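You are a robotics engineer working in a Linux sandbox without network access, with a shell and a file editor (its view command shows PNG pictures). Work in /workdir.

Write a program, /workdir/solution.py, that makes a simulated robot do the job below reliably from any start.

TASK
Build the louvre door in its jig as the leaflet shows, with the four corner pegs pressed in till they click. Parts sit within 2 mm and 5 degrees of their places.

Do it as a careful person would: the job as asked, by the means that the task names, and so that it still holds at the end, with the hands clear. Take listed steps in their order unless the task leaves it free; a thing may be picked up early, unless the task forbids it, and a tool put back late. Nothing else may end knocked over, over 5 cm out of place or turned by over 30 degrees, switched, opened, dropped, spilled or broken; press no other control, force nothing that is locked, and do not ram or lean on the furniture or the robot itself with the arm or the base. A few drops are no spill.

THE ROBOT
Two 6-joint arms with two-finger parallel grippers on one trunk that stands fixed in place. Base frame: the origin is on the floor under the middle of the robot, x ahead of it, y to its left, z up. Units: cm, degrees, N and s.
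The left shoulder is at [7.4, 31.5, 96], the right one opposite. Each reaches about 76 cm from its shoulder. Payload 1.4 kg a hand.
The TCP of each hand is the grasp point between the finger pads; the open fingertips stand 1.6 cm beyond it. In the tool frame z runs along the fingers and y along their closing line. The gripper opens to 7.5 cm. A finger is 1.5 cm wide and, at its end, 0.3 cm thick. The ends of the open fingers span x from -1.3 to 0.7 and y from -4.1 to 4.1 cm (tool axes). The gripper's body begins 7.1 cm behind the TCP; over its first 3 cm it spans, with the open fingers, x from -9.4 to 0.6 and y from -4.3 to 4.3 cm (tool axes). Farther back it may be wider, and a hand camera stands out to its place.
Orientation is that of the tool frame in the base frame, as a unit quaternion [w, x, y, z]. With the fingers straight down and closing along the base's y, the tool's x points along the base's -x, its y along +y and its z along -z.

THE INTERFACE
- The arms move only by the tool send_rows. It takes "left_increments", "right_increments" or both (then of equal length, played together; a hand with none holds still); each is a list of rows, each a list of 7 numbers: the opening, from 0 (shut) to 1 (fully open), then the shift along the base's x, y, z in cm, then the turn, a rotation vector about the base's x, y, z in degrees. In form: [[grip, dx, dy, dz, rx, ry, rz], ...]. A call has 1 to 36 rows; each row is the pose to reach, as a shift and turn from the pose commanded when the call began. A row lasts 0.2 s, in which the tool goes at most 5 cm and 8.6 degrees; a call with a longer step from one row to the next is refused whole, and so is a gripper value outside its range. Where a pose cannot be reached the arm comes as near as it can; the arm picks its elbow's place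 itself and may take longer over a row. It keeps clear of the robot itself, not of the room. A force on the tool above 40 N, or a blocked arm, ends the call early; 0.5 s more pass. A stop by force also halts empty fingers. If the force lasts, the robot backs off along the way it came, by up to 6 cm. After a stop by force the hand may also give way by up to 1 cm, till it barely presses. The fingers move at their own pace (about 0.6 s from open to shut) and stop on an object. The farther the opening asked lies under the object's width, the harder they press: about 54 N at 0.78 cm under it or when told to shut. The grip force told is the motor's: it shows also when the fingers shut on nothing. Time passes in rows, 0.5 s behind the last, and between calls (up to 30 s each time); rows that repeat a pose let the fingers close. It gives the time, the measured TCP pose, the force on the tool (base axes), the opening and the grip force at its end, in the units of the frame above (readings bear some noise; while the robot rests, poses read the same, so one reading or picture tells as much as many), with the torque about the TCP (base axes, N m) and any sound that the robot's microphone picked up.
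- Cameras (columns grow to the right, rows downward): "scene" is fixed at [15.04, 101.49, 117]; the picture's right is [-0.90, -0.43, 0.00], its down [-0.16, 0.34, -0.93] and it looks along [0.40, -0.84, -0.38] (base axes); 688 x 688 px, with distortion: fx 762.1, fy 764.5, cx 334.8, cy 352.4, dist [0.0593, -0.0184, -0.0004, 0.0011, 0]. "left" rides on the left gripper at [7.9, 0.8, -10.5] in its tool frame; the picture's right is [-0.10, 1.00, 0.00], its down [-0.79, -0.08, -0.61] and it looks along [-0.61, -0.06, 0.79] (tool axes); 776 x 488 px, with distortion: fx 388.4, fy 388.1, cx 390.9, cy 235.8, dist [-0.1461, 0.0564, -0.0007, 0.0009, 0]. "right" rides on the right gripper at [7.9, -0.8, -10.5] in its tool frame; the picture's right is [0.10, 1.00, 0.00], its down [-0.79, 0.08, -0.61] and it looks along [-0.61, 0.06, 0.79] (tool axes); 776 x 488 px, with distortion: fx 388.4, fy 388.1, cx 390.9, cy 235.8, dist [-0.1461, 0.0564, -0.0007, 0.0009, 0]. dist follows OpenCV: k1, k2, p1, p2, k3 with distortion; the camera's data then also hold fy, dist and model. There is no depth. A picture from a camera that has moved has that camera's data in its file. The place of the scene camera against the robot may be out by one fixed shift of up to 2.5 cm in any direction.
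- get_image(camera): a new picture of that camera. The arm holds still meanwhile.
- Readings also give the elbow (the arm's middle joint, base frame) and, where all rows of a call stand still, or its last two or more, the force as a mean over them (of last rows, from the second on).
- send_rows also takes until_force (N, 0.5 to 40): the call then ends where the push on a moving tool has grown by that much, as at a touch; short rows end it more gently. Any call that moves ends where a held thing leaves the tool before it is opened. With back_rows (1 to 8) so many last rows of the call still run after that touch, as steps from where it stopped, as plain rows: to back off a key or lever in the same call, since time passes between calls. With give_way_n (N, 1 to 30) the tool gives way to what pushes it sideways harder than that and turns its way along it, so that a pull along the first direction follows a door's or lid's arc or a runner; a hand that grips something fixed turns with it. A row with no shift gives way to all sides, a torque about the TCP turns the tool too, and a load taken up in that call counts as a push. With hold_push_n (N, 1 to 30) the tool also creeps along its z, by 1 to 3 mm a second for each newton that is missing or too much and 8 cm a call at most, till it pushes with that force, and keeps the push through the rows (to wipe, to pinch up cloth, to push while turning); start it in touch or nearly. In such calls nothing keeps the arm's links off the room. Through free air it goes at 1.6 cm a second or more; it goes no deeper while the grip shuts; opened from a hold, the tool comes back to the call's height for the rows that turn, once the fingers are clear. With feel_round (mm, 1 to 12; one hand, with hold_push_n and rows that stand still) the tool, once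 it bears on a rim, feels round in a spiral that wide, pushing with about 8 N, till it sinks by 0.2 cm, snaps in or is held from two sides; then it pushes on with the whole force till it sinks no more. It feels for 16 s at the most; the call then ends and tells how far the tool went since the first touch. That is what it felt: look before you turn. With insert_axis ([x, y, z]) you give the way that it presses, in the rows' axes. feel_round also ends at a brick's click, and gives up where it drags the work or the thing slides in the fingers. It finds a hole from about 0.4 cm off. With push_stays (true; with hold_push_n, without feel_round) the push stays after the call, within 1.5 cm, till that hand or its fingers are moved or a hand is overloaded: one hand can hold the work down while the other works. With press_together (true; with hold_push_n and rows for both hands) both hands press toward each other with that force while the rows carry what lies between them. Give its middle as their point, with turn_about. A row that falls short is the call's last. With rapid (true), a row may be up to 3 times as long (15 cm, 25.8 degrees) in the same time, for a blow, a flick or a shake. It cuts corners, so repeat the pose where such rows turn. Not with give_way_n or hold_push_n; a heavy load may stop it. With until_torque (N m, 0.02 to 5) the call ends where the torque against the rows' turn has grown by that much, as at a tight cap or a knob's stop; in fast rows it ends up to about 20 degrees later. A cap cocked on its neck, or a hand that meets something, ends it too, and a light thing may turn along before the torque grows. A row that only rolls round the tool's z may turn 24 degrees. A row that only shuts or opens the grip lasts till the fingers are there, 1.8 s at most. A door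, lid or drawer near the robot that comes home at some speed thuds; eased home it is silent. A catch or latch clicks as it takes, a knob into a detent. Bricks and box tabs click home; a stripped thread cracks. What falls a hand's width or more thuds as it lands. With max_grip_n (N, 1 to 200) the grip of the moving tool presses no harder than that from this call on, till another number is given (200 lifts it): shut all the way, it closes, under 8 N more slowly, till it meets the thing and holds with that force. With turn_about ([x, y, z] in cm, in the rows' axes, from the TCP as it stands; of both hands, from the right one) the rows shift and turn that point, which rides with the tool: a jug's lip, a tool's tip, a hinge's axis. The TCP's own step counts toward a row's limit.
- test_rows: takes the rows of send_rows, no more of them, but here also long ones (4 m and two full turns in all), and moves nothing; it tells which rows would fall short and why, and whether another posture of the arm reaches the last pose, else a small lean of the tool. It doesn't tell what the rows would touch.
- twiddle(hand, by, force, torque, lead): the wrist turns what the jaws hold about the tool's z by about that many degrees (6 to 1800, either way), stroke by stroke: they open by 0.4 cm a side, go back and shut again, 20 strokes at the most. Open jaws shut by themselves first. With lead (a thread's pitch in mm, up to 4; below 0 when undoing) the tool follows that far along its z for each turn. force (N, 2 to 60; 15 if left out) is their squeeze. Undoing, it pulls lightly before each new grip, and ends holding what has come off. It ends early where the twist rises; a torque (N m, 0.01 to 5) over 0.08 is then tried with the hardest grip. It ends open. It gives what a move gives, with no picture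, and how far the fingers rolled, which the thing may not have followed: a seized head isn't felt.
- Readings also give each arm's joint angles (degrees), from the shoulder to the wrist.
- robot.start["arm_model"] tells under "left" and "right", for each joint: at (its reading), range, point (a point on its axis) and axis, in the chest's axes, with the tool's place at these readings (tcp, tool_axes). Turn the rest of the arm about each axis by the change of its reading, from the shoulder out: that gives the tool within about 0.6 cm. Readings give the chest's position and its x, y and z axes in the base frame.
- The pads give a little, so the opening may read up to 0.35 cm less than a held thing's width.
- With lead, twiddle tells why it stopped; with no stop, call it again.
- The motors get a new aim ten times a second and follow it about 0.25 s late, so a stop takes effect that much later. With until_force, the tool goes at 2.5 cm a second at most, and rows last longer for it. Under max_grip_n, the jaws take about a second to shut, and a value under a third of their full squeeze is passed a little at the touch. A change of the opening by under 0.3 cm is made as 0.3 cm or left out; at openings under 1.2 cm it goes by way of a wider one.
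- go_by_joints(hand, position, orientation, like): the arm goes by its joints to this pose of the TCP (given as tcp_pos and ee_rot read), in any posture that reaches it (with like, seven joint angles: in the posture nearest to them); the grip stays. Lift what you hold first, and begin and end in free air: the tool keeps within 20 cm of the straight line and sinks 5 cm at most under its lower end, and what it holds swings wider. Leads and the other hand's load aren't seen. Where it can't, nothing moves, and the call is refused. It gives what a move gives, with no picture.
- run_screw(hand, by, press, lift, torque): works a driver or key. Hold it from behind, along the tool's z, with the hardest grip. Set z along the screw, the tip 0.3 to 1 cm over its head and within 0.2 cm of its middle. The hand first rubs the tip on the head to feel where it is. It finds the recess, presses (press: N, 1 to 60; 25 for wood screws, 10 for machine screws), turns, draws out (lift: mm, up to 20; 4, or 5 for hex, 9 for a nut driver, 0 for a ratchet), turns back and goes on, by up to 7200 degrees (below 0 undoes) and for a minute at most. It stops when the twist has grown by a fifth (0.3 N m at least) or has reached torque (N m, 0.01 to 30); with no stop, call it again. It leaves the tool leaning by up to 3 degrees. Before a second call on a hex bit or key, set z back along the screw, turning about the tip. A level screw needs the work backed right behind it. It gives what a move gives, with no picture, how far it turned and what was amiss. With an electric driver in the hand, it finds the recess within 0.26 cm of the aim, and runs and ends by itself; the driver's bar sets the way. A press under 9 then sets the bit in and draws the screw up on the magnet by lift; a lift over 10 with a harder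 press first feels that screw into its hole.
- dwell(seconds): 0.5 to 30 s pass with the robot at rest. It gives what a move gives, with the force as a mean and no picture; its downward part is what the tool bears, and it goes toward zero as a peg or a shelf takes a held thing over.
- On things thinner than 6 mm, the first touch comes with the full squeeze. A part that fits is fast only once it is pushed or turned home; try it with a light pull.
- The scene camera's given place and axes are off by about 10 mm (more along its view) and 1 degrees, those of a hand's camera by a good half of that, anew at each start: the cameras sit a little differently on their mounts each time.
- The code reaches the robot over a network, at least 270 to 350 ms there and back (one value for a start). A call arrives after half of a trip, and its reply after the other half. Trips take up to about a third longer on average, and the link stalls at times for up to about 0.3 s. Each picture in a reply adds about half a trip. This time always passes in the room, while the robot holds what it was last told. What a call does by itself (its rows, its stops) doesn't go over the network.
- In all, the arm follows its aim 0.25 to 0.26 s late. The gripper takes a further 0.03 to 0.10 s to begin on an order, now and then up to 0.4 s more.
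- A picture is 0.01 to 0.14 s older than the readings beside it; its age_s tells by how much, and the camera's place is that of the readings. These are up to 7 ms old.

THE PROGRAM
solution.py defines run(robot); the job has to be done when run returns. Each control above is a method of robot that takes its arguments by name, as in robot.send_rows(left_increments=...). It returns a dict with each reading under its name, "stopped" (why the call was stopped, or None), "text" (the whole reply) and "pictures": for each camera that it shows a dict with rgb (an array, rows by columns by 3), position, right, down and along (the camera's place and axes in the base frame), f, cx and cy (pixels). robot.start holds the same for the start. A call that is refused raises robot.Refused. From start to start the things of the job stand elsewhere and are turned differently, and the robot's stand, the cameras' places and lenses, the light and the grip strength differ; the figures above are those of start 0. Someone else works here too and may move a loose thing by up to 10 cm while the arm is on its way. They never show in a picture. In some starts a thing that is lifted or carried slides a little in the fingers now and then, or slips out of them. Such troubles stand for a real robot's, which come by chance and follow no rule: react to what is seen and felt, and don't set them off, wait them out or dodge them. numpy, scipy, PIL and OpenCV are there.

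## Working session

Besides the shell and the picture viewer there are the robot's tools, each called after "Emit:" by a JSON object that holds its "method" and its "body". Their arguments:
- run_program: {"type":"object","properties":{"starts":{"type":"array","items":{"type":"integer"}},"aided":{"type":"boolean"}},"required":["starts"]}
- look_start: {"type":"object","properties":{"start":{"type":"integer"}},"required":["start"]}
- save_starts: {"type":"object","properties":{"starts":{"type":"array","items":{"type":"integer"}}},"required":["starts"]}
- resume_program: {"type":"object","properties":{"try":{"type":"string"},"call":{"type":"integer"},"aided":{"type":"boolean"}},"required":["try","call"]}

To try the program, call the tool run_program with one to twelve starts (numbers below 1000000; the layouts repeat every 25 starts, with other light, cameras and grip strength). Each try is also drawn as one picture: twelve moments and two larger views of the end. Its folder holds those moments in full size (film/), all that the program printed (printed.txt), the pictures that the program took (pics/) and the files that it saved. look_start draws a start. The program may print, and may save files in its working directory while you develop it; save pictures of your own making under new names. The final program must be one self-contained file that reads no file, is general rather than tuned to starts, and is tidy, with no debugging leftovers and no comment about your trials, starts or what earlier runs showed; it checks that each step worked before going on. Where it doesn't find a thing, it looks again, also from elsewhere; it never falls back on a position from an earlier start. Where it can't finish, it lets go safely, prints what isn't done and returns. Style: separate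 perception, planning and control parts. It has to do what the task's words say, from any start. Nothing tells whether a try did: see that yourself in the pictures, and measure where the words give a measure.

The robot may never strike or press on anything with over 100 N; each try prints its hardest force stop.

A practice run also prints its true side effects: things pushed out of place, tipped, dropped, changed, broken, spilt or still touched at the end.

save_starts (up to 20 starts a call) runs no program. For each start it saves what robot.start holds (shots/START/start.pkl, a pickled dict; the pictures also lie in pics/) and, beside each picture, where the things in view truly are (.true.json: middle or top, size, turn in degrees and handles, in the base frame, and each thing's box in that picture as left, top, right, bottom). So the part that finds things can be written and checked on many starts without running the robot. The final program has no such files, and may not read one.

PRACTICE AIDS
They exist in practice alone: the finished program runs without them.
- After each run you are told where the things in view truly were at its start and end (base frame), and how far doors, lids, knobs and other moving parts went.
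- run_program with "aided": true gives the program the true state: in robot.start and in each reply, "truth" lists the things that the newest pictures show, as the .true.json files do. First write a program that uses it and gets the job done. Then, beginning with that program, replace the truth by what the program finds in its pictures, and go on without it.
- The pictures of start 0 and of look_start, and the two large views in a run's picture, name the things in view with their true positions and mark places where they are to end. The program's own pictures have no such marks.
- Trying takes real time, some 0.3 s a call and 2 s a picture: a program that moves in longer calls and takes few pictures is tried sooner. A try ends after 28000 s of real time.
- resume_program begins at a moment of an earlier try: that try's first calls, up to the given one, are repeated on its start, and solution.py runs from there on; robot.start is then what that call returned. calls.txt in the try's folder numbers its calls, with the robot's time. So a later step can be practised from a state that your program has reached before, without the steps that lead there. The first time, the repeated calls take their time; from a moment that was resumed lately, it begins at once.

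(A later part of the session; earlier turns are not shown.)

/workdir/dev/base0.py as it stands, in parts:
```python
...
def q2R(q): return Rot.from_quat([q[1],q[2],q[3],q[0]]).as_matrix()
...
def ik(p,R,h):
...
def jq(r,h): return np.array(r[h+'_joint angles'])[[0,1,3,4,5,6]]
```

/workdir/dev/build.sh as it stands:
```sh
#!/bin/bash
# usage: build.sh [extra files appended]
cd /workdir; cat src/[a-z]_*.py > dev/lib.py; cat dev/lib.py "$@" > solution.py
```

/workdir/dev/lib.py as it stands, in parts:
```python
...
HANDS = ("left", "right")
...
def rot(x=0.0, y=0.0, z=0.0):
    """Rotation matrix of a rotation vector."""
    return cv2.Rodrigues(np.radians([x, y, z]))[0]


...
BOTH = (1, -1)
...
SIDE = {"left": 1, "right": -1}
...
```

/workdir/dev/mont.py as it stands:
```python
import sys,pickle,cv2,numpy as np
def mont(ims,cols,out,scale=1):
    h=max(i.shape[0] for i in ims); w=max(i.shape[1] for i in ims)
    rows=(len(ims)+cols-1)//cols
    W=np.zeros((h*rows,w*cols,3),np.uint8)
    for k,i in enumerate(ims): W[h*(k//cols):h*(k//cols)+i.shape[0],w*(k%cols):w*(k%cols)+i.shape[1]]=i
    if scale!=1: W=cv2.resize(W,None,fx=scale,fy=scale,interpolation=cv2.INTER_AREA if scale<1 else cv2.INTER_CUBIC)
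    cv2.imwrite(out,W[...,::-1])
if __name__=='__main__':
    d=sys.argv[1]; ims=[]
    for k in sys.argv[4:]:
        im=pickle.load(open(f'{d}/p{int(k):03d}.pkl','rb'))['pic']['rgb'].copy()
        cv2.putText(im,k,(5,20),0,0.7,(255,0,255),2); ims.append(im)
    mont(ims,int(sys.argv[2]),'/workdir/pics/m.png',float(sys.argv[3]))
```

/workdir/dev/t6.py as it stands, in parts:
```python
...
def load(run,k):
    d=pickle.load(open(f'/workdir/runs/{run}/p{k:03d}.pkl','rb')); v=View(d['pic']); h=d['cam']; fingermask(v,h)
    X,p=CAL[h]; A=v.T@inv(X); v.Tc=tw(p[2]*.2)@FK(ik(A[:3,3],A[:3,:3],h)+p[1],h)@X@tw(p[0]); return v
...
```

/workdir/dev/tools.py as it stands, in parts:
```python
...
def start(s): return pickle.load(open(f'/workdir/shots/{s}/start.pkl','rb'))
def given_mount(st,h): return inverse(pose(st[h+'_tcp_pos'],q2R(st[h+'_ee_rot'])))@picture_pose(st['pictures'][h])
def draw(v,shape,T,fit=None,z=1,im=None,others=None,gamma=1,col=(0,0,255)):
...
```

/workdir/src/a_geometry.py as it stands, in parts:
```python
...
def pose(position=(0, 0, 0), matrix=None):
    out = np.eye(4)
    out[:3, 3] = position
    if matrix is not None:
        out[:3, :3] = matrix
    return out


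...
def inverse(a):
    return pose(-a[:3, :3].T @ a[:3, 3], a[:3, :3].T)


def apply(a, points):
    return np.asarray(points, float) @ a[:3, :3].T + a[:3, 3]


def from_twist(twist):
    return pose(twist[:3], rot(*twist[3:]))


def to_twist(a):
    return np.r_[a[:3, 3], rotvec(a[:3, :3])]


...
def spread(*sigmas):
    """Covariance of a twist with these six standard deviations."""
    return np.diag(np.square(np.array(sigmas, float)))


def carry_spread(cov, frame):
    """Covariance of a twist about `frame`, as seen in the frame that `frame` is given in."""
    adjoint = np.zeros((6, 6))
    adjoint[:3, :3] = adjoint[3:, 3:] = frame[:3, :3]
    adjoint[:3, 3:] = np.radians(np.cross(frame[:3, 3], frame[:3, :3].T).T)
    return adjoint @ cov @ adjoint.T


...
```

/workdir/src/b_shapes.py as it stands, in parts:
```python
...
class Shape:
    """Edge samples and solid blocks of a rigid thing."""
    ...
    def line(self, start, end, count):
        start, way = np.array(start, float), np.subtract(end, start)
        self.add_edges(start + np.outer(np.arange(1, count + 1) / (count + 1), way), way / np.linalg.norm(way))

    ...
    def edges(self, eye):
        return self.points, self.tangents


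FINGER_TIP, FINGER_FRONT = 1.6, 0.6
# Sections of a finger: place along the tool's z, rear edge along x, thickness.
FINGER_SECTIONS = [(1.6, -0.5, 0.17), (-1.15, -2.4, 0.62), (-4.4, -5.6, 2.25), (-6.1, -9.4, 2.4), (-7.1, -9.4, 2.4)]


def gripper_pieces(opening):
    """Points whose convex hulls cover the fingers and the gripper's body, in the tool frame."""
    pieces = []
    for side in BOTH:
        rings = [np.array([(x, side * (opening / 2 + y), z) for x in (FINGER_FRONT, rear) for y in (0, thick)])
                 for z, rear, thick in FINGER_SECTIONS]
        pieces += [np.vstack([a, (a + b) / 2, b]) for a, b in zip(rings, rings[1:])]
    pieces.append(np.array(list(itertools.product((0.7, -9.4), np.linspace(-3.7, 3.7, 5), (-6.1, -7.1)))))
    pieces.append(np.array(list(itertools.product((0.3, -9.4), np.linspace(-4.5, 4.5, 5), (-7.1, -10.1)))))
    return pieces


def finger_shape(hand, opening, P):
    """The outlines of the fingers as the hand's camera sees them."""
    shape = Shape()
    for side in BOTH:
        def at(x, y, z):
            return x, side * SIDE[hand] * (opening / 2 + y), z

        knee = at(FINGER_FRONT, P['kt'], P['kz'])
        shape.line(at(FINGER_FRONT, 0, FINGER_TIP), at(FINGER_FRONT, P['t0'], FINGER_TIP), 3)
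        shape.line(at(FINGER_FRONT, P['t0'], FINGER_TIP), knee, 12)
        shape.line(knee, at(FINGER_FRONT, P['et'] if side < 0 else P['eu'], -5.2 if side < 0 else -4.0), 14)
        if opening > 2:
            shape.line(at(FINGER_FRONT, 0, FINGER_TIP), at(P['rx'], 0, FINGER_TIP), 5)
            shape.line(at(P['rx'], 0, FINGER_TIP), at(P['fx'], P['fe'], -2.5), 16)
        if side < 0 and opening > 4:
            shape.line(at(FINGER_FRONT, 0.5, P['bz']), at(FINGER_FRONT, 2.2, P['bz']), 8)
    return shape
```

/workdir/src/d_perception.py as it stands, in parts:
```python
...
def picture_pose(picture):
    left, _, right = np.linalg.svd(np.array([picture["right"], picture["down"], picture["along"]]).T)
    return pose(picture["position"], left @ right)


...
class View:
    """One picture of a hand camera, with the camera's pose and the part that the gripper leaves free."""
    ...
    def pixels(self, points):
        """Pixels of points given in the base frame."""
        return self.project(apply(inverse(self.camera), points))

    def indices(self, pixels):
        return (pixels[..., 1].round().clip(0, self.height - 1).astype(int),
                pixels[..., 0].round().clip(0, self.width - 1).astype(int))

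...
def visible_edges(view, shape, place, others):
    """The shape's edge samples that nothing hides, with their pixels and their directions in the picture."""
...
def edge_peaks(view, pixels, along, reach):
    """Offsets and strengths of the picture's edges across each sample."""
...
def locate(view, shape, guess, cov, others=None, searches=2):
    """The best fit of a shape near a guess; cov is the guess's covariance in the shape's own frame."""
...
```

```bash
cd /workdir; cat > dev/a1.py <<'E'
import sys; sys.path.insert(0,'dev')
from base0 import *
np.set_printoptions(precision=2,suppress=True,linewidth=200)
L=pickle.load(open('runs/007_start13/log.pkl','rb'))
for tag,h,p,R,r in L[1:48]+L[70:82]:
    P=np.array(r[h+'_tcp_pos']); Rr=q2R(r[h+'_ee_rot'])
    print(tag.ljust(6),r['time'],p,P-p,'q',jq(r,h)-ik(p,R,h),r[h+'_contact_force'])
E
python3 dev/a1.py; python3 dev/mont.py runs/007_start13 3 0.7 0 1 2 4 5 6
```

```text
go     4.8 [35. 25. 95.] [-0.02 -0.02 -0.09] q [ 0.12  0.25 -0.1   0.15  0.1   0.02] [-1.7, 1.0, -1.4]
go     7.5 [45. 10. 86.] [ 0.16 -0.13  0.15] q [ 0.06 -0.16 -0.19 -0.25  0.    0.06] [-1.8, 1.3, -0.4]
rep    8.7 [45. 10. 86.] [ 0.17 -0.13  0.15] q [ 0.06 -0.16 -0.19 -0.25  0.    0.06] [-2.3, 0.5, -0.8]
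rep    9.7 [45. 10. 86.] [ 0.17 -0.13  0.15] q [ 0.06 -0.16 -0.19 -0.25  0.    0.06] [-1.8, 0.1, -0.5]
rep    10.8 [45. 10. 86.] [ 0.17 -0.13  0.15] q [ 0.06 -0.16 -0.19 -0.15  0.    0.06] [-1.6, 0.9, 0.0]
stair0 11.9 [45.1 10.  86. ] [ 0.21 -0.01  0.13] q [-0.09 -0.04 -0.37 -0.08  0.    0.01] [-5.0, 1.7, -0.4]
stair0 13.2 [45.2 10.  86. ] [ 0.13 -0.13  0.21] q [ 0.06  0.07 -0.75  0.38  0.    0.16] [-2.0, 1.3, 0.1]
stair0 14.3 [45.3 10.  86. ] [ 0.13 -0.14  0.15] q [ 0.11 -0.02 -0.52  0.14  0.    0.11] [-1.5, 1.0, 0.3]
stair0 15.4 [45.4 10.  86. ] [ 0.07 -0.13  0.2 ] q [ 0.06 -0.11 -0.38  0.19  0.    0.16] [-1.8, 1.6, 0.6]
stair0 16.4 [45.5 10.  86. ] [ 0.03 -0.11  0.17] q [ 0.11 -0.21 -0.03 -0.06  0.    0.21] [-1.5, 0.7, -0.4]
stair0 17.6 [45.4 10.  86. ] [ 0.11 -0.1   0.13] q [ 0.06  0.09 -0.48  0.09  0.    0.16] [-0.1, 0.9, 0.0]
stair0 18.8 [45.3 10.  86. ] [-0.09 -0.01 -0.21] q [ 0.01  0.38 -0.12  0.24  0.    0.11] [1.0, -0.9, 0.1]
stair0 20.0 [45.2 10.  86. ] [-0.01  0.   -0.22] q [-0.04  0.67 -0.65  0.48  0.    0.06] [1.2, -1.1, 0.4]
stair0 21.1 [45.1 10.  86. ] [-0.05  0.02 -0.3 ] q [ 0.01  0.46 -0.17  0.12  0.1   0.01] [5.6, -2.5, -0.3]
stair0 22.2 [45. 10. 86.] [-0.1  -0.03 -0.28] q [ 0.06  0.64 -0.49  0.45  0.    0.06] [3.1, -1.0, 0.7]
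stair1 23.4 [45.  10.1 86. ] [-0.1  -0.02 -0.31] q [ 0.07  0.57 -0.33  0.36  0.    0.07] [2.6, -0.7, 0.3]
stair1 24.5 [45.  10.2 86. ] [-0.11 -0.05 -0.32] q [ 0.08  0.7  -0.56  0.46  0.    0.18] [1.1, -0.6, 0.6]
stair1 25.6 [45.  10.3 86. ] [-0.11 -0.09 -0.31] q [ 0.09  0.63 -0.4   0.27  0.    0.19] [3.2, -1.6, 0.3]
stair1 26.7 [45.  10.4 86. ] [-0.26 -0.09 -0.3 ] q [0.2  0.25 0.27 0.07 0.   0.3 ] [2.0, -1.1, -0.8]
stair1 27.8 [45.  10.5 86. ] [-0.26 -0.07 -0.34] q [ 0.21  0.48 -0.05  0.27  0.    0.31] [-2.3, 0.6, -0.6]
stair1 28.9 [45.  10.4 86. ] [-0.25  0.   -0.31] q [0.1  0.35 0.17 0.17 0.   0.2 ] [0.0, 0.1, 1.1]
stair1 30.1 [45.  10.3 86. ] [-0.23  0.03 -0.27] q [0.09 0.23 0.3  0.07 0.   0.19] [-0.7, -0.2, -0.4]
stair1 31.2 [45.  10.2 86. ] [-0.23 -0.02 -0.18] q [0.18 0.1  0.24 0.16 0.   0.08] [-5.4, 2.5, -1.2]
stair1 32.3 [45.  10.1 86. ] [-0.09  0.05 -0.07] q [-0.03 -0.13  0.27 -0.04  0.   -0.03] [-0.5, 0.5, 0.3]
stair1 33.4 [45. 10. 86.] [-0.02  0.04 -0.05] q [-0.04 -0.16  0.31 -0.25  0.   -0.14] [-0.8, 1.2, -0.6]
stair2 34.5 [45.  10.  86.1] [ 0.02  0.03 -0.04] q [-0.04 -0.23  0.38 -0.35  0.   -0.14] [-0.6, -0.2, -0.3]
stair2 35.5 [45.  10.  86.2] [0.13 0.03 0.01] q [-0.04 -0.1   0.06 -0.36  0.   -0.14] [-0.3, 0.9, 1.0]
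stair2 36.6 [45.  10.  86.3] [ 0.12 -0.01 -0.03] q [-0.04 -0.07  0.14 -0.46  0.   -0.14] [-0.7, 0.8, -0.7]
stair2 37.8 [45.  10.  86.4] [ 0.1   0.03 -0.11] q [-0.04 -0.05  0.32 -0.47  0.   -0.14] [-2.2, 1.2, 0.2]
stair2 38.9 [45.  10.  86.5] [ 0.12 -0.02 -0.06] q [-0.04 -0.02  0.1  -0.38  0.   -0.14] [-5.5, 2.7, -0.3]
stair2 40.0 [45.  10.  86.4] [ 0.16 -0.04  0.06] q [-0.04 -0.05 -0.08 -0.27  0.   -0.14] [-0.6, -0.4, 0.4]
stair2 41.0 [45.  10.  86.3] [ 0.22 -0.01  0.13] q [-0.04 -0.07 -0.26 -0.16  0.   -0.14] [0.9, 0.2, -0.5]
stair2 42.1 [45.  10.  86.2] [-0.07  0.05  0.01] q [-0.04 -0.1   0.06  0.14  0.   -0.14] [-4.5, 2.5, -0.2]
stair2 43.2 [45.  10.  86.1] [0.06 0.03 0.15] q [-0.04 -0.23 -0.02  0.05  0.   -0.14] [2.6, -1.4, 0.6]
stair2 44.3 [45. 10. 86.] [0.01 0.02 0.22] q [-0.04 -0.16 -0.19  0.35  0.   -0.14] [-0.8, -0.1, 0.3]
yaw    45.4 [45. 10. 86.] [0.05 0.   0.24] q [-0.02 -0.13 -0.25  0.28  0.   -0.02] [1.0, 0.0, 0.2]
yaw    46.5 [45. 10. 86.] [0.02 0.   0.22] q [ 0.01 -0.1  -0.3   0.4   0.   -0.29] [0.5, 0.6, 0.3]
yaw    47.6 [45. 10. 86.] [0.11 0.08 0.22] q [-0.17 -0.17 -0.26  0.23  0.   -0.37] [3.8, -2.2, 0.9]
yaw    48.6 [45. 10. 86.] [0.08 0.01 0.16] q [-0.04 -0.14 -0.32  0.25  0.   -0.24] [3.2, -1.6, 0.0]
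yaw    49.7 [45. 10. 86.] [0.03 0.   0.13] q [-0.07 -0.07 -0.26  0.33  0.    0.03] [1.0, -0.3, 0.5]
yaw    50.9 [45. 10. 86.] [0.   0.05 0.13] q [ 0.01 -0.1  -0.2   0.3   0.   -0.09] [-0.1, -0.5, 0.5]
yaw    52.0 [45. 10. 86.] [0.01 0.05 0.13] q [-0.02 -0.13 -0.15  0.28  0.    0.28] [0.7, 0.7, -0.7]
yaw    53.1 [45. 10. 86.] [0.   0.06 0.13] q [-0.04 -0.16 -0.09  0.25  0.    0.26] [0.5, 0.2, 1.1]
go     54.4 [45.05 11.8  84.58] [-0.2  -0.02 -0.38] q [ 0.    0.25  0.43 -0.22 -0.32 -0.04] [5.8, -3.2, 0.3]
fb     55.5 [45.24 11.82 84.95] [-0.24 -0.02 -0.45] q [ 0.01  0.46  0.25 -0.06 -0.34  0.09] [-1.6, -0.2, -0.7]
fb     56.6 [45.29 11.83 85.03] [-0.12 -0.14 -0.36] q [ 0.12  0.23  0.26 -0.28 -0.38  0.1 ] [-0.5, -0.3, -0.3]
fb     57.8 [45.17 11.94 84.94] [-0.04 -0.15 -0.08] q [ 0.1   0.43 -0.58  0.41 -0.34  0.07] [-2.8, 1.3, 0.8]
fb     83.7 [43.68  9.06 86.84] [ 0.04 -0.03 -0.01] q [-0.03  0.19 -0.29  0.16 -0.12 -0.08] [2.0, -1.3, 0.1]
fb     84.8 [43.74  9.07 86.95] [ 0.03  0.02 -0.19] q [-0.09  0.16  0.07 -0.16 -0.22 -0.05] [5.0, -2.7, -0.1]
down   86.0 [43.74  9.06 86.55] [-0.04  0.03 -0.11] q [-0.1   0.12  0.01  0.15 -0.12 -0.06] [0.9, -0.3, 0.8]
down   87.1 [43.74  9.05 86.15] [-0.08 -0.02  0.01] q [-0.    0.07 -0.13  0.24 -0.12 -0.07] [-0.6, 1.1, 0.6]
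down   88.1 [43.74  9.05 85.75] [-0.09  0.01 -0.03] q [-0.01 -0.1   0.16  0.02 -0.12 -0.08] [-3.9, 2.0, -0.5]
down   89.2 [43.74  9.04 85.35] [ 0.07 -0.11  0.31] q [ 0.08 -0.39 -0.23  0.2  -0.12  0.01] [3.0, -1.7, 1.4]
down   90.3 [43.74  9.03 84.95] [ 0.09 -0.03  0.34] q [-0.03 -0.38 -0.2   0.26 -0.12 -0.1 ] [0.2, 0.8, 0.8]
down   91.5 [43.74  9.02 84.55] [ 0.1  -0.07  0.37] q [-0.04 -0.29 -0.34  0.31 -0.12 -0.1 ] [-0.9, 0.7, 0.8]
down   92.7 [43.74  9.01 84.15] [ 0.15 -0.02  0.47] q [-0.15 -0.42 -0.47  0.46 -0.12 -0.11] [0.3, -0.5, 0.0]
down   93.9 [43.74  9.   83.75] [ 0.12 -0.01  0.36] q [-0.06 -0.25 -0.47  0.4  -0.12 -0.12] [-0.6, -0.1, 0.1]
go     96.4 [35. 25. 95.] [ 0.16 -0.31 -0.09] q [ 0.32  0.25 -0.2  -0.25 -0.1   0.52] [3.3, -1.0, 1.0]
go     99.7 [48.  8. 86.] [ 0.06 -0.04  0.23] q [-0.01 -0.18 -0.47  0.56 -0.11  0.44] [0.6, -0.2, 0.6]
```

View /workdir/pics/m.png

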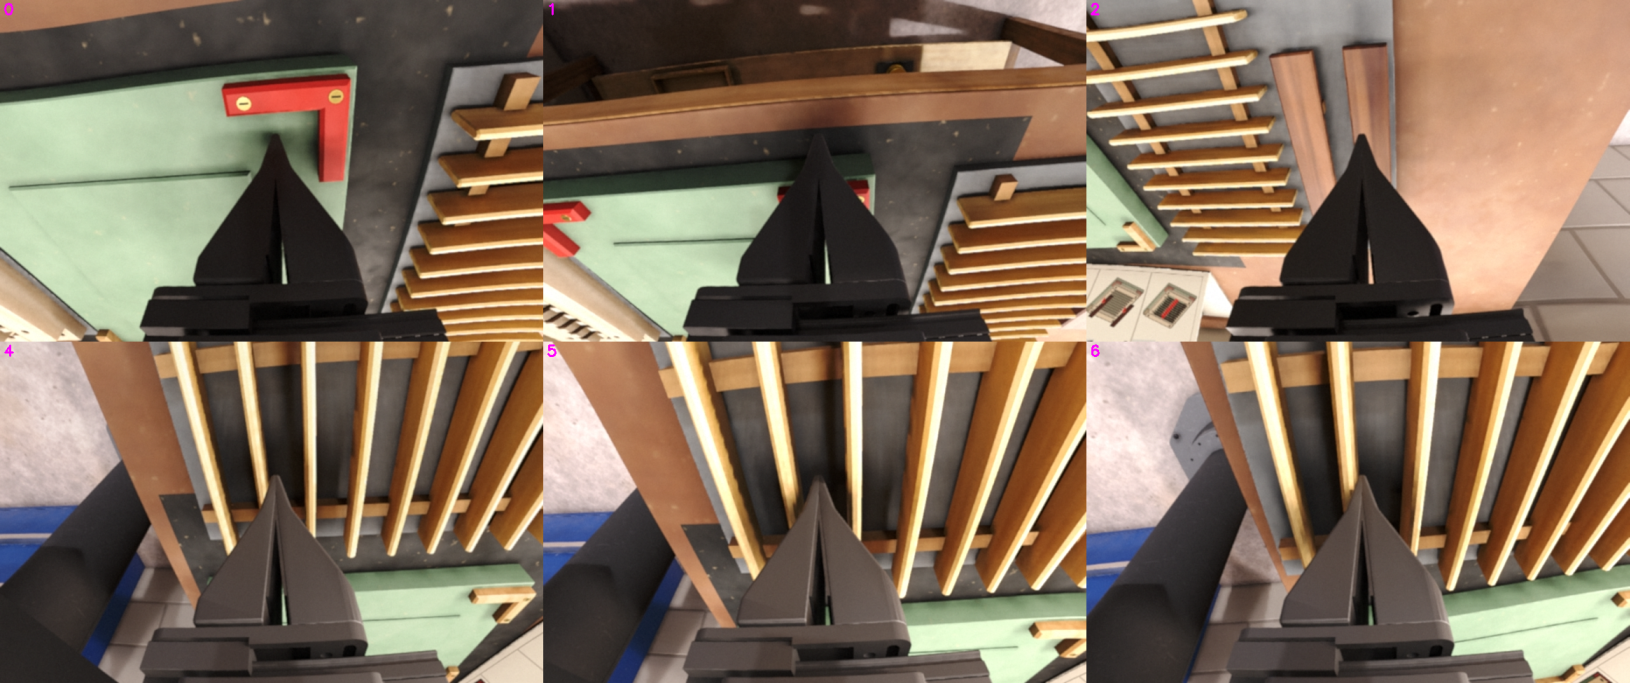

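```bash
cd /workdir; cat dev/t9.py | head -40; python3 - <<'E'
import pickle,cv2,numpy as np,sys
sys.path.insert(0,'dev')
from mont import mont
ims=[]
for k in (0,2,3,4,6,8,9,10):
    r=pickle.load(open(f'runs/006_start9/p{k:03d}.pkl','rb')); im=r['pic']['rgb']
    print(k,r['cam'],r['read'][r['cam']+'_gripper_width'])
    if k in(2,4,8,9): ims.append((255*(im[160:488,220:560]/255.)**.6).astype(np.uint8))
mont(ims,4,'pics/m.png',1.4)
E
```

```text
from tools import *
P=dict(t0=.16,rx=-.45,kz=-1.15,kt=.6,et=2.25,eu=1.9,fx=-3.2,fe=0.05,bz=-6.05)
items=[]
cov=spread(.5,.5,.5,.5,.5,.5)
for s in range(27):
    st=start(s)
    for h in HANDS:
        X=given_mount(st,h); v=View(st['pictures'][h],np.eye(4),X); c=carry_spread(spread(.45,.45,.8,.5,.5,.5),X)
        g=st[h+'_gripper_width']
        f=locate(v,finger_shape(h,g,P),np.eye(4),c,searches=4); v._distances=None
        items.append(dict(view=v,build=lambda P,h=h,g=g:finger_shape(h,g,P),pose=f.pose,guess=np.eye(4),cov=c,X=X,s=s,h=h))
fit_params(items,P,list(P),5); fit_params(items,P,list(P),3)
E=[]
for d in items:
    v=d['view']; f=locate(v,d['build'](P),np.eye(4),d['cov'],searches=4); v._distances=None; d['fit']=f
    M=inverse(f.pose)@d['X']; E.append(np.r_[to_twist(inverse(d['X'])@M),M[:3,3],f.share])
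E=np.array(E); print(E[:,-1]); good=E[:,-1]>.7
print('cam frame err mean',E[good,:6].mean(0),'sd',E[good,:6].std(0),'max',np.abs(E[good,:6]).max(0)); print('true mount',E[good,6:9].mean(0),E[good,6:9].std(0), 'given',np.mean([d['X'][:3,3] for d in items],0),np.std([d['X'][:3,3] for d in items],0))
w=np.argsort(E[:,-1])[:4]
mont([draw(items[k]['view'],items[k]['build'](P),items[k]['fit'].pose,items[k]['fit'],gamma=.7) for k in w],2,'/workdir/pics/m.png')
0 left 7.5
2 left 2.51
3 left 0.79
4 left 0.0
6 right 4.99
8 right 0.79
9 right 0.0
10 right 7.5
```

View /workdir/pics/m.png

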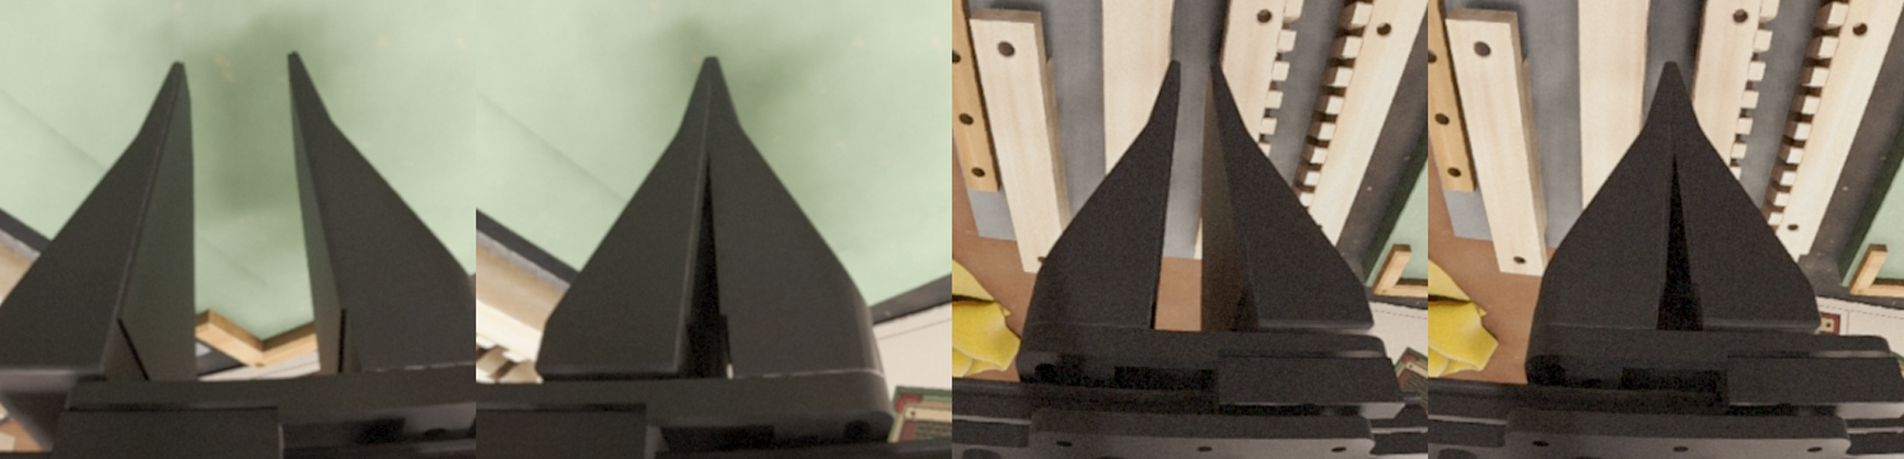

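```bash
cd /workdir; cat >> dev/tools.py <<'E'

def fit_groups(groups,P,keys,reach=3,iters=6,prior=2.):
    """groups: dicts with pose, guess, cov, looks=[(view, build, others)]"""
    n=len(keys)
    for it in range(iters):
        H=np.eye(n)*prior;b=np.zeros(n);back=[];res=[]
        for g in groups:
            T=g['pose'];K0=np.linalg.inv(g['cov']);A=K0.copy();B=np.zeros((6,n));a=-K0@to_twist(inverse(g['guess'])@T)
            for v,build,others in g['looks']:
                S=build(P); seen,pts,px,al=visible_edges(v,S,T,others); k=v.free[v.indices(px)]; seen,pts,px,al=seen[k],pts[k],px[k],al[k]
                if len(seen)<6: continue
                nn,off,st=edge_peaks(v,px,al,reach); ap=np.sqrt(st)*np.exp(-.5*(off/(reach*.5))**2); j=ap.argmax(1); r=np.arange(len(j)); e=off[r,j]
                ok=ap[r,j]>1e-3; w=ok/(1+(e/(reach/3))**2)**2; res.append(np.where(ok,e,9))
                eye=(inverse(T)@v.camera)[:3,3]
                Jp=np.stack([((v.pixels(apply(T@from_twist(s),pts))-px)*nn).sum(1) for s in np.eye(6)*.01],1)/.01
                Jm=np.stack([((v.pixels(apply(T,build({**P,k:P[k]+.01}).edges(eye)[0][seen]))-px)*nn).sum(1) for k in keys],1)/.01 if n else np.zeros((len(e),0))
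                A+=Jp.T@(Jp*w[:,None]);B+=Jp.T@(Jm*w[:,None]);a+=Jp.T@(w*e);H+=Jm.T@(Jm*w[:,None]);b+=Jm.T@(w*e)
            K=np.linalg.solve(A,B);H-=B.T@K;b-=K.T@a;back.append((np.linalg.solve(A,a),K))
        d=np.linalg.solve(H,b)
        for k,x in zip(keys,d): P[k]+=float(x)
        for g,(x,K) in zip(groups,back): g['pose']=g['pose']@from_twist(x-K@d)
    e=np.concatenate(res); sd=np.sqrt(np.diag(np.linalg.inv(H)))
    print(' '.join(f'{k}={P[k]:.3f}({s:.2f})' for k,s in zip(keys,sd)),'share',np.mean(np.abs(e)<1.3).round(2),'rms',np.sqrt(np.mean(e[np.abs(e)<1.3]**2)).round(2))
def rec(run,k): return pickle.load(open(glob.glob(f'/workdir/runs/{run:03d}_*')[0]+f'/p{k:03d}.pkl','rb'))
def read_tool(r):
    h=r['cam']; return pose(r['read'][h+'_tcp_pos'],q2R(r['read'][h+'_ee_rot']))
E
cat > dev/t10.py <<'E'
from tools import *
def fingers(hand,opening,P):
    shape=Shape()
    for side in BOTH:
        def at(x,y,z): return x,side*SIDE[hand]*(opening/2+y),z
        knee=at(P['kx'],P['kt'],P['kz']); tip=at(.6,P['t0'],1.6)
        shape.line(at(.6,P['g0'],1.6),tip,3)
        shape.line(tip,knee,12)
        shape.line(knee,at(P['ex'],P['et'] if side<0 else P['eu'],-5.0 if side<0 else -4.0),14)
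        if opening>2:
            shape.line(at(.6,P['g0'],1.6),at(P['rx'],P['g0'],1.6),5)
            shape.line(at(P['rx'],P['g0'],1.6),at(P['fx'],P['fe'],-2.5),16)
        if side<0 and opening>4: shape.line(at(.6,.5,P['bz']),at(.6,2.2,P['bz']),8)
    return shape
P=dict(t0=.2,g0=0,rx=-.6,kx=.6,ex=.6,kz=-1.1,kt=.68,et=2.3,eu=1.92,fx=-3.8,fe=0.1,bz=-6.09)
groups=[]
def add(s,h,extra):
    st=start(s); X=given_mount(st,h); c=carry_spread(spread(.3,.3,.8,.35,.35,.35),X)
    looks=[]
    for pic,g in [(st['pictures'][h],st[h+'_gripper_width'])]+[(r['pic'],r['read'][h+'_gripper_width']) for r in extra]:
        looks.append((View(pic,np.eye(4),X),lambda P,g=g:fingers(h,g,P),None))
    f=locate(looks[0][0],looks[0][1](P),np.eye(4),c,searches=4); looks[0][0]._distances=None
    groups.append(dict(pose=f.pose,guess=np.eye(4),cov=c,looks=looks,X=X))
add(9,'left',[rec(6,k) for k in range(6)]); add(9,'right',[rec(6,k) for k in range(6,11)]); add(13,'left',[rec(7,k) for k in range(7)])
print([ (rec(5,k)['cam'],rec(5,k)['read'][rec(5,k)['cam']+'_gripper_width']) for k in (0,10,50,80)])
K=[k for k in P if k not in('kx',)]
fit_groups(groups,P,[],6); fit_groups(groups,P,K,6); fit_groups(groups,P,K,3)
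for s in range(27):
    for h in HANDS: add(s,h,[])
fit_groups(groups,P,[],5,3); fit_groups(groups,P,list(P),4); fit_groups(groups,P,list(P),3)
E=np.array([to_twist(inverse(g['X'])@inverse(g['pose'])@g['X']) for g in groups]); print(E[:3],E[3:].mean(0),E[3:].std(0))
ims=[draw(v,b(P),g['pose'],z=2,gamma=.6)[300:900,400:1150] for g,ks in zip(groups,((3,5),(0,4),(1,))) for v,b,_ in [g['looks'][k] for k in ks]]
mont(ims,3,'/workdir/pics/m.png',.85)
E
cd dev; python3 t10.py
```

```text
[('left', 7.5), ('left', 7.5), ('left', 7.5), ('right', 7.5)]
 share 0.72 rms 0.6
t0=0.195(0.00) g0=-0.042(0.01) rx=-0.766(0.03) ex=0.572(0.03) kz=-1.067(0.03) kt=0.666(0.01) et=2.350(0.02) eu=1.903(0.02) fx=-4.464(0.07) fe=0.158(0.01) bz=-5.990(0.02) share 0.81 rms 0.55
t0=0.198(0.01) g0=-0.042(0.01) rx=-0.766(0.04) ex=0.581(0.03) kz=-1.066(0.03) kt=0.665(0.01) et=2.350(0.02) eu=1.884(0.02) fx=-4.466(0.08) fe=0.165(0.01) bz=-5.992(0.02) share 0.8 rms 0.5
 share 0.9 rms 0.37
t0=0.217(0.01) g0=-0.049(0.01) rx=-0.701(0.01) kx=0.640(0.01) ex=0.632(0.02) kz=-1.098(0.02) kt=0.662(0.01) et=2.310(0.02) eu=1.880(0.01) fx=-4.271(0.05) fe=0.120(0.01) bz=-5.985(0.01) share 0.9 rms 0.34
t0=0.218(0.01) g0=-0.049(0.01) rx=-0.708(0.01) kx=0.634(0.01) ex=0.634(0.02) kz=-1.091(0.02) kt=0.666(0.01) et=2.308(0.02) eu=1.880(0.01) fx=-4.245(0.06) fe=0.115(0.01) bz=-5.985(0.01) share 0.9 rms 0.33
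[[-0.09 -0.2   1.05  0.35  0.33 -0.35]
 [ 0.01 -0.38 -0.47  0.05 -0.19  0.68]
 [-0.19  0.04  0.79 -0.16  0.6  -0.6 ]] [-0.   -0.05  0.11  0.02  0.03 -0.02] [0.27 0.27 0.77 0.23 0.21 0.34]
```

View /workdir/pics/m.png

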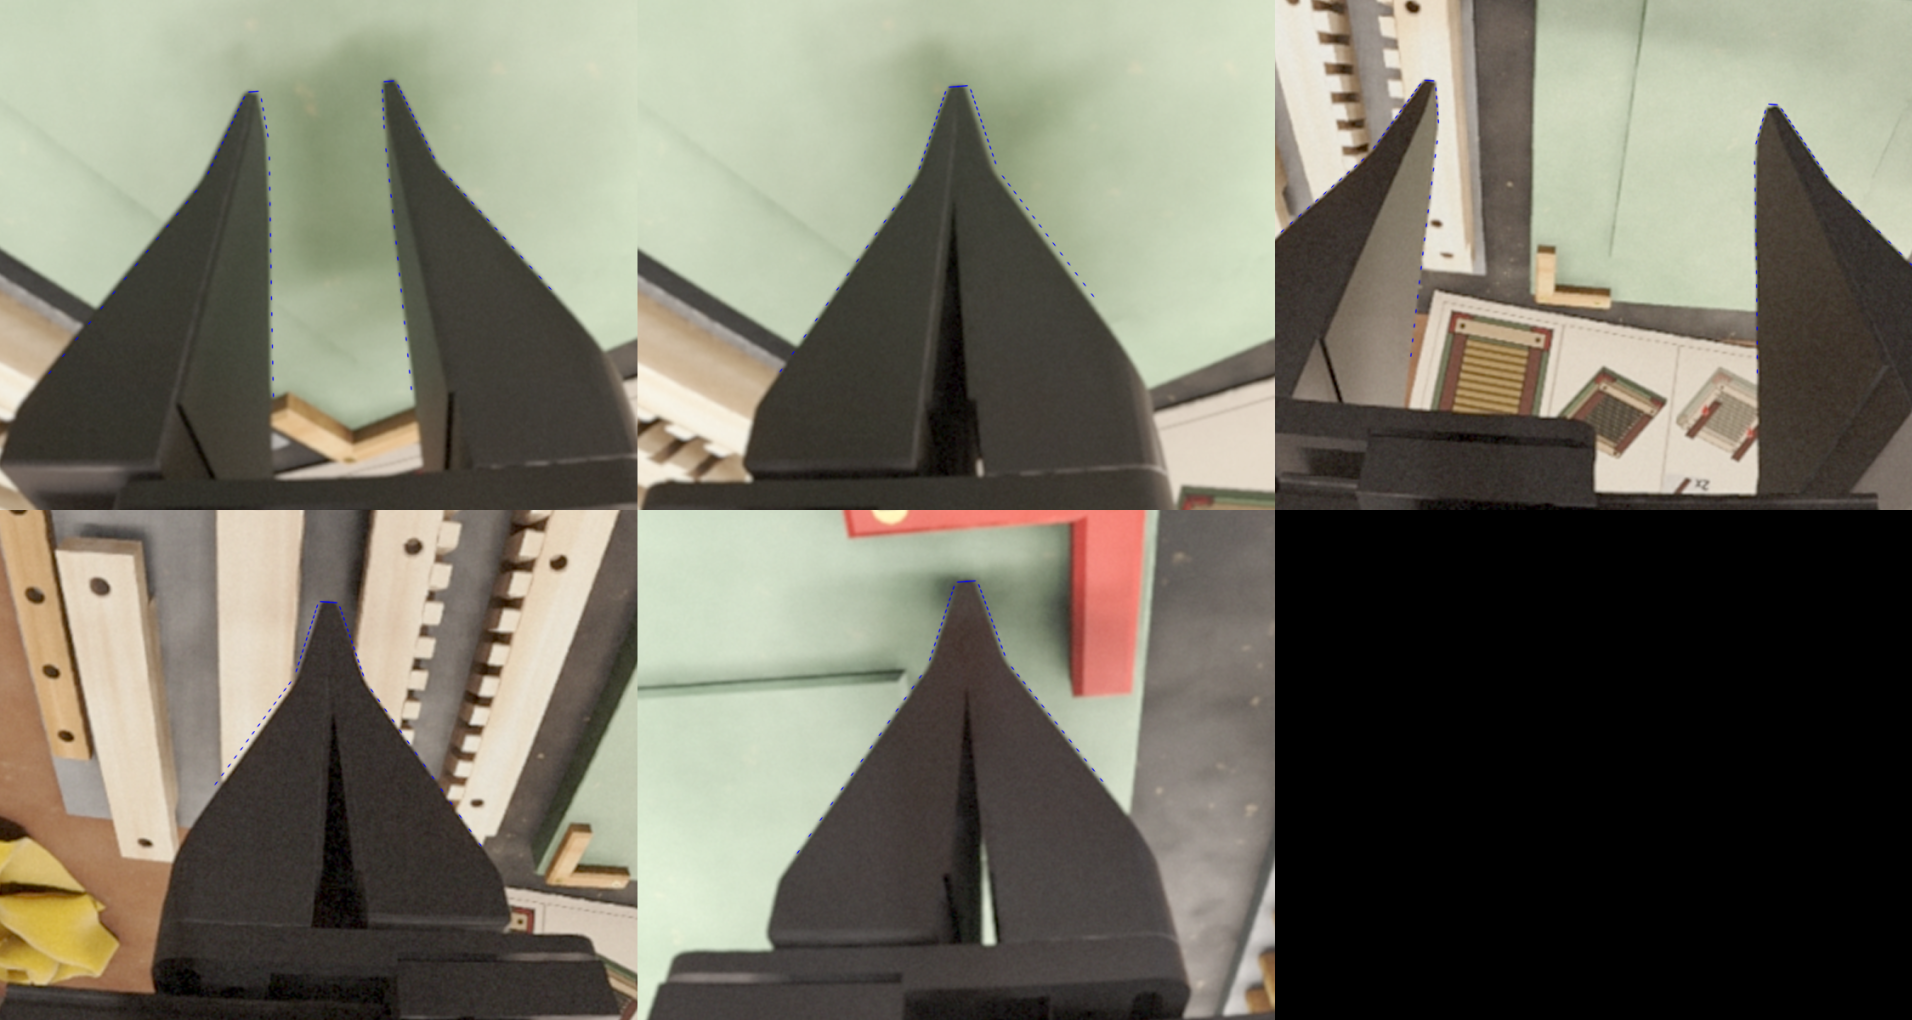

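```bash
cd /workdir/dev; sed -i "s/add(9,'left',\[rec(6,k) for k in range(6)\]); add(9,'right',\[rec(6,k) for k in range(6,11)\]); add(13,'left',\[rec(7,k) for k in range(7)\])/add(9,'left',[rec(6,k) for k in (1,1,2,2,2,3,3,3)]); add(9,'right',[rec(6,k) for k in (6,6,7,7,7,8,8,8)])/; s/((3,5),(0,4),(1,))/((0,3,6),(0,3,6))/; s/E\[:3\],E\[3:\].mean(0),E\[3:\].std(0)/E[:2],E[2:].mean(0),E[2:].std(0)/" t10.py; python3 t10.py; cat t5.py | head -60
```

```text
[('left', 7.5), ('left', 7.5), ('left', 7.5), ('right', 7.5)]
 share 0.81 rms 0.61
t0=0.275(0.01) g0=0.002(0.00) rx=-0.777(0.04) ex=0.609(0.03) kz=-1.103(0.03) kt=0.759(0.01) et=2.408(0.02) eu=1.964(0.02) fx=-4.083(0.07) fe=0.139(0.01) bz=-6.073(0.02) share 0.93 rms 0.28
t0=0.276(0.01) g0=0.005(0.00) rx=-0.817(0.04) ex=0.616(0.03) kz=-1.109(0.03) kt=0.760(0.01) et=2.394(0.02) eu=1.958(0.02) fx=-4.064(0.07) fe=0.139(0.01) bz=-6.082(0.02) share 0.93 rms 0.27
 share 0.92 rms 0.28
t0=0.277(0.00) g0=0.002(0.00) rx=-0.714(0.01) kx=0.603(0.01) ex=0.609(0.01) kz=-1.096(0.02) kt=0.753(0.01) et=2.388(0.02) eu=1.960(0.01) fx=-4.176(0.04) fe=0.146(0.01) bz=-6.092(0.01) share 0.93 rms 0.27
t0=0.278(0.00) g0=0.003(0.00) rx=-0.726(0.01) kx=0.605(0.01) ex=0.611(0.01) kz=-1.099(0.02) kt=0.753(0.01) et=2.386(0.02) eu=1.959(0.01) fx=-4.171(0.04) fe=0.146(0.01) bz=-6.094(0.01) share 0.93 rms 0.27
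[[ 0.07 -0.2   0.85  0.29 -0.27 -0.08]
 [-0.17 -0.37 -0.68  0.06  0.46  0.46]] [-0.   -0.03 -0.09  0.01  0.03 -0.02] [0.27 0.27 0.78 0.24 0.2  0.34]
import sys; sys.path.insert(0,'/workdir/dev')
from eng0 import *
from scipy.optimize import least_squares
np.set_printoptions(precision=2,suppress=True,linewidth=200)
D=pickle.load(open('/workdir/dev/err.pkl','rb'))
st=pickle.load(open('/workdir/shots/20/start.pkl','rb'))
def FK(q,h): p,R=fk(q,h); return pose(R,p)
def grav(q,h):
    # torque per joint of a unit mass 12 cm behind the TCP
    f=lambda q:app(FK(q,h),[-4.4,0,-12])[2]
    return np.array([(f(q+np.eye(6)[k]*.01)-f(q))/np.radians(.01) for k in range(6)])/30
for h in('left','right'):
    X=inv(pose(q2R(st[h+'_ee_rot']),st[h+'_tcp_pos']))@View(st['pictures'][h]).T
    d=[x for x in D if x[0]==h]
    Q=[ik((x[3]@inv(X))[:3,3],(x[3]@inv(X))[:3,:3],h) for x in d]
    G=[grav(q,h) for q in Q]
    S=[np.clip((x[6]-q)/.2,-1,1) for x,q in zip(d,Q)]
    S2=[np.zeros(6)]+[np.sign(b[6]-a[6]) for a,b in zip(d,d[1:])]
    n=26
    for name,use in(('mount',[0]),('off+mount',[0,1]),('+base',[0,1,5]),('+grav',[0,1,2]),('+back',[0,1,2,3]),('+scale',[0,1,2,3,4]),('all',[0,1,2,3,4,5])):
        def res(x,m=n):
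            p=np.zeros((6,6)); p[use]=x.reshape(-1,6); r=[]
            for k in range(m):
                T=tw(p[5]*.2)@FK(Q[k]+p[1]+p[2]*G[k]+p[3]*S2[k]+p[4]*(Q[k]-[0,20,100,50,90,0])/50,h)@X@tw(p[0])
                A=T@inv(X);B=d[k][4]@inv(X)
                r+= [*(A[:3,3]-B[:3,3])/.05,*vr(A[:3,:3]@B[:3,:3].T)/.2]
            return np.r_[r,x/np.tile([2,2,2,2,2,2],len(use))]
        r=least_squares(res,np.zeros(6*len(use)),loss='soft_l1')
        e=r.fun[:6*n].reshape(-1,6)*[.05,.05,.05,.2,.2,.2]
        print(h,name,'rms',np.sqrt((e**2).mean(0)),'med',np.median(np.abs(e),0)*1.48)
        if name in('off+mount','+back','all'): print(r.x.reshape(-1,6))
```

```bash
cd /workdir; python3 - <<'E'
s=open('src/b_shapes.py').read()
a=s.index('FINGER_TIP, FINGER_FRONT')
s=s[:a]+'''FINGER_TIP, FINGER_FRONT = 1.6, 0.6
# Sections of a finger: place along the tool's z, rear edge along x, thickness.
FINGER_SECTIONS = [(1.6, -0.72, 0.28), (-1.1, -3.0, 0.75), (-5.0, -6.4, 2.4), (-6.1, -9.4, 2.4)]


def gripper_pieces(opening):
    """Points whose convex hulls cover the fingers and the gripper's body, in the tool frame."""
    pieces = []
    for side in BOTH:
        rings = [np.array([(x, side * (opening / 2 + y), z) for x in (FINGER_FRONT, rear) for y in (0, thick)])
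                 for z, rear, thick in FINGER_SECTIONS]
        pieces += [np.vstack([a, (a + b) / 2, b]) for a, b in zip(rings, rings[1:])]
    pieces.append(np.array(list(itertools.product((0.7, -9.4), np.linspace(-3.7, 3.7, 5), (-6.1, -7.1)))))
    pieces.append(np.array(list(itertools.product((0.3, -9.4), np.linspace(-4.5, 4.5, 5), (-7.1, -10.1)))))
    return pieces


def finger_shape(hand, opening):
    """The outlines of the fingers as the hand's camera sees them."""
    shape = Shape()
    for side in BOTH:
        def at(x, y, z):
            return x, side * SIDE[hand] * (opening / 2 + y), z

        front, tip = at(FINGER_FRONT, 0, FINGER_TIP), at(FINGER_FRONT, 0.278, FINGER_TIP)
        knee, rear = at(FINGER_FRONT, 0.753, -1.1), at(-0.726, 0, FINGER_TIP)
        shape.line(front, tip, 3)
        shape.line(tip, knee, 12)
        shape.line(knee, at(FINGER_FRONT, 1.96, -4.0), 14)
        if opening > 2:
            shape.line(front, rear, 5)
            shape.line(rear, at(-4.17, 0.146, -2.5), 16)
        if side < 0 and opening > 4:
            shape.line(at(FINGER_FRONT, 0.5, -6.094), at(FINGER_FRONT, 2.2, -6.094), 8)
    return shape
'''
open('src/b_shapes.py','w').write(s)
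E
dev/build.sh; cat >> dev/tools.py <<'E'
def true_mount(s,h):
    st=start(s); X=given_mount(st,h); c=carry_spread(spread(.3,.3,.8,.35,.35,.35),X)
    f=locate(View(st['pictures'][h],np.eye(4),X),finger_shape(h,st[h+'_gripper_width']),np.eye(4),c,searches=4)
    return inverse(f.pose)@X
def run_views(run,s,ks):
    M={h:true_mount(s,h) for h in HANDS}; out={}
    for k in ks:
        r=rec(run,k); h=r['cam']; out[k]=View(r['pic'],picture_pose(r['pic'])@inverse(given_mount(start(s),h)),M[h],r['read'][h+'_gripper_width'])
    return out
def truth(s):
    th={}
    for c in ['scene','right','left']:
        for t in json.load(open(f'/workdir/shots/{s}/pics/000_{c}.true.json'))['things']: th[(t['name'],tuple(t['centre']))]=t
    return [t for k,t in sorted(th.items())]
def true_pose(t): return pose((*t['centre'][:2],t['foot_top_z'][0]),rot(z=t['yaw']+(90 if t['size'][1]>t['size'][0] else 0)))
def crop(v,box,z,gamma=1):
    x0,y0,x1,y1=box; return cv2.resize((255*(v.rgb[y0:y1,x0:x1]/255.)**gamma).astype(np.uint8),None,fx=z,fy=z,interpolation=cv2.INTER_CUBIC)
E
cd dev; python3 - <<'E'
from tools import *
V=run_views(4,20,range(22))
mont([crop(V[8],(150,0,600,230),2),crop(V[4],(250,40,700,270),2),crop(V[5],(326,0,776,230),2),crop(V[17],(100,40,550,270),2),crop(V[18],(100,0,550,230),2),crop(V[4],(50,0,500,230),2,.8)],2,'/workdir/pics/m.png')
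E
```

```text
(no output)
```

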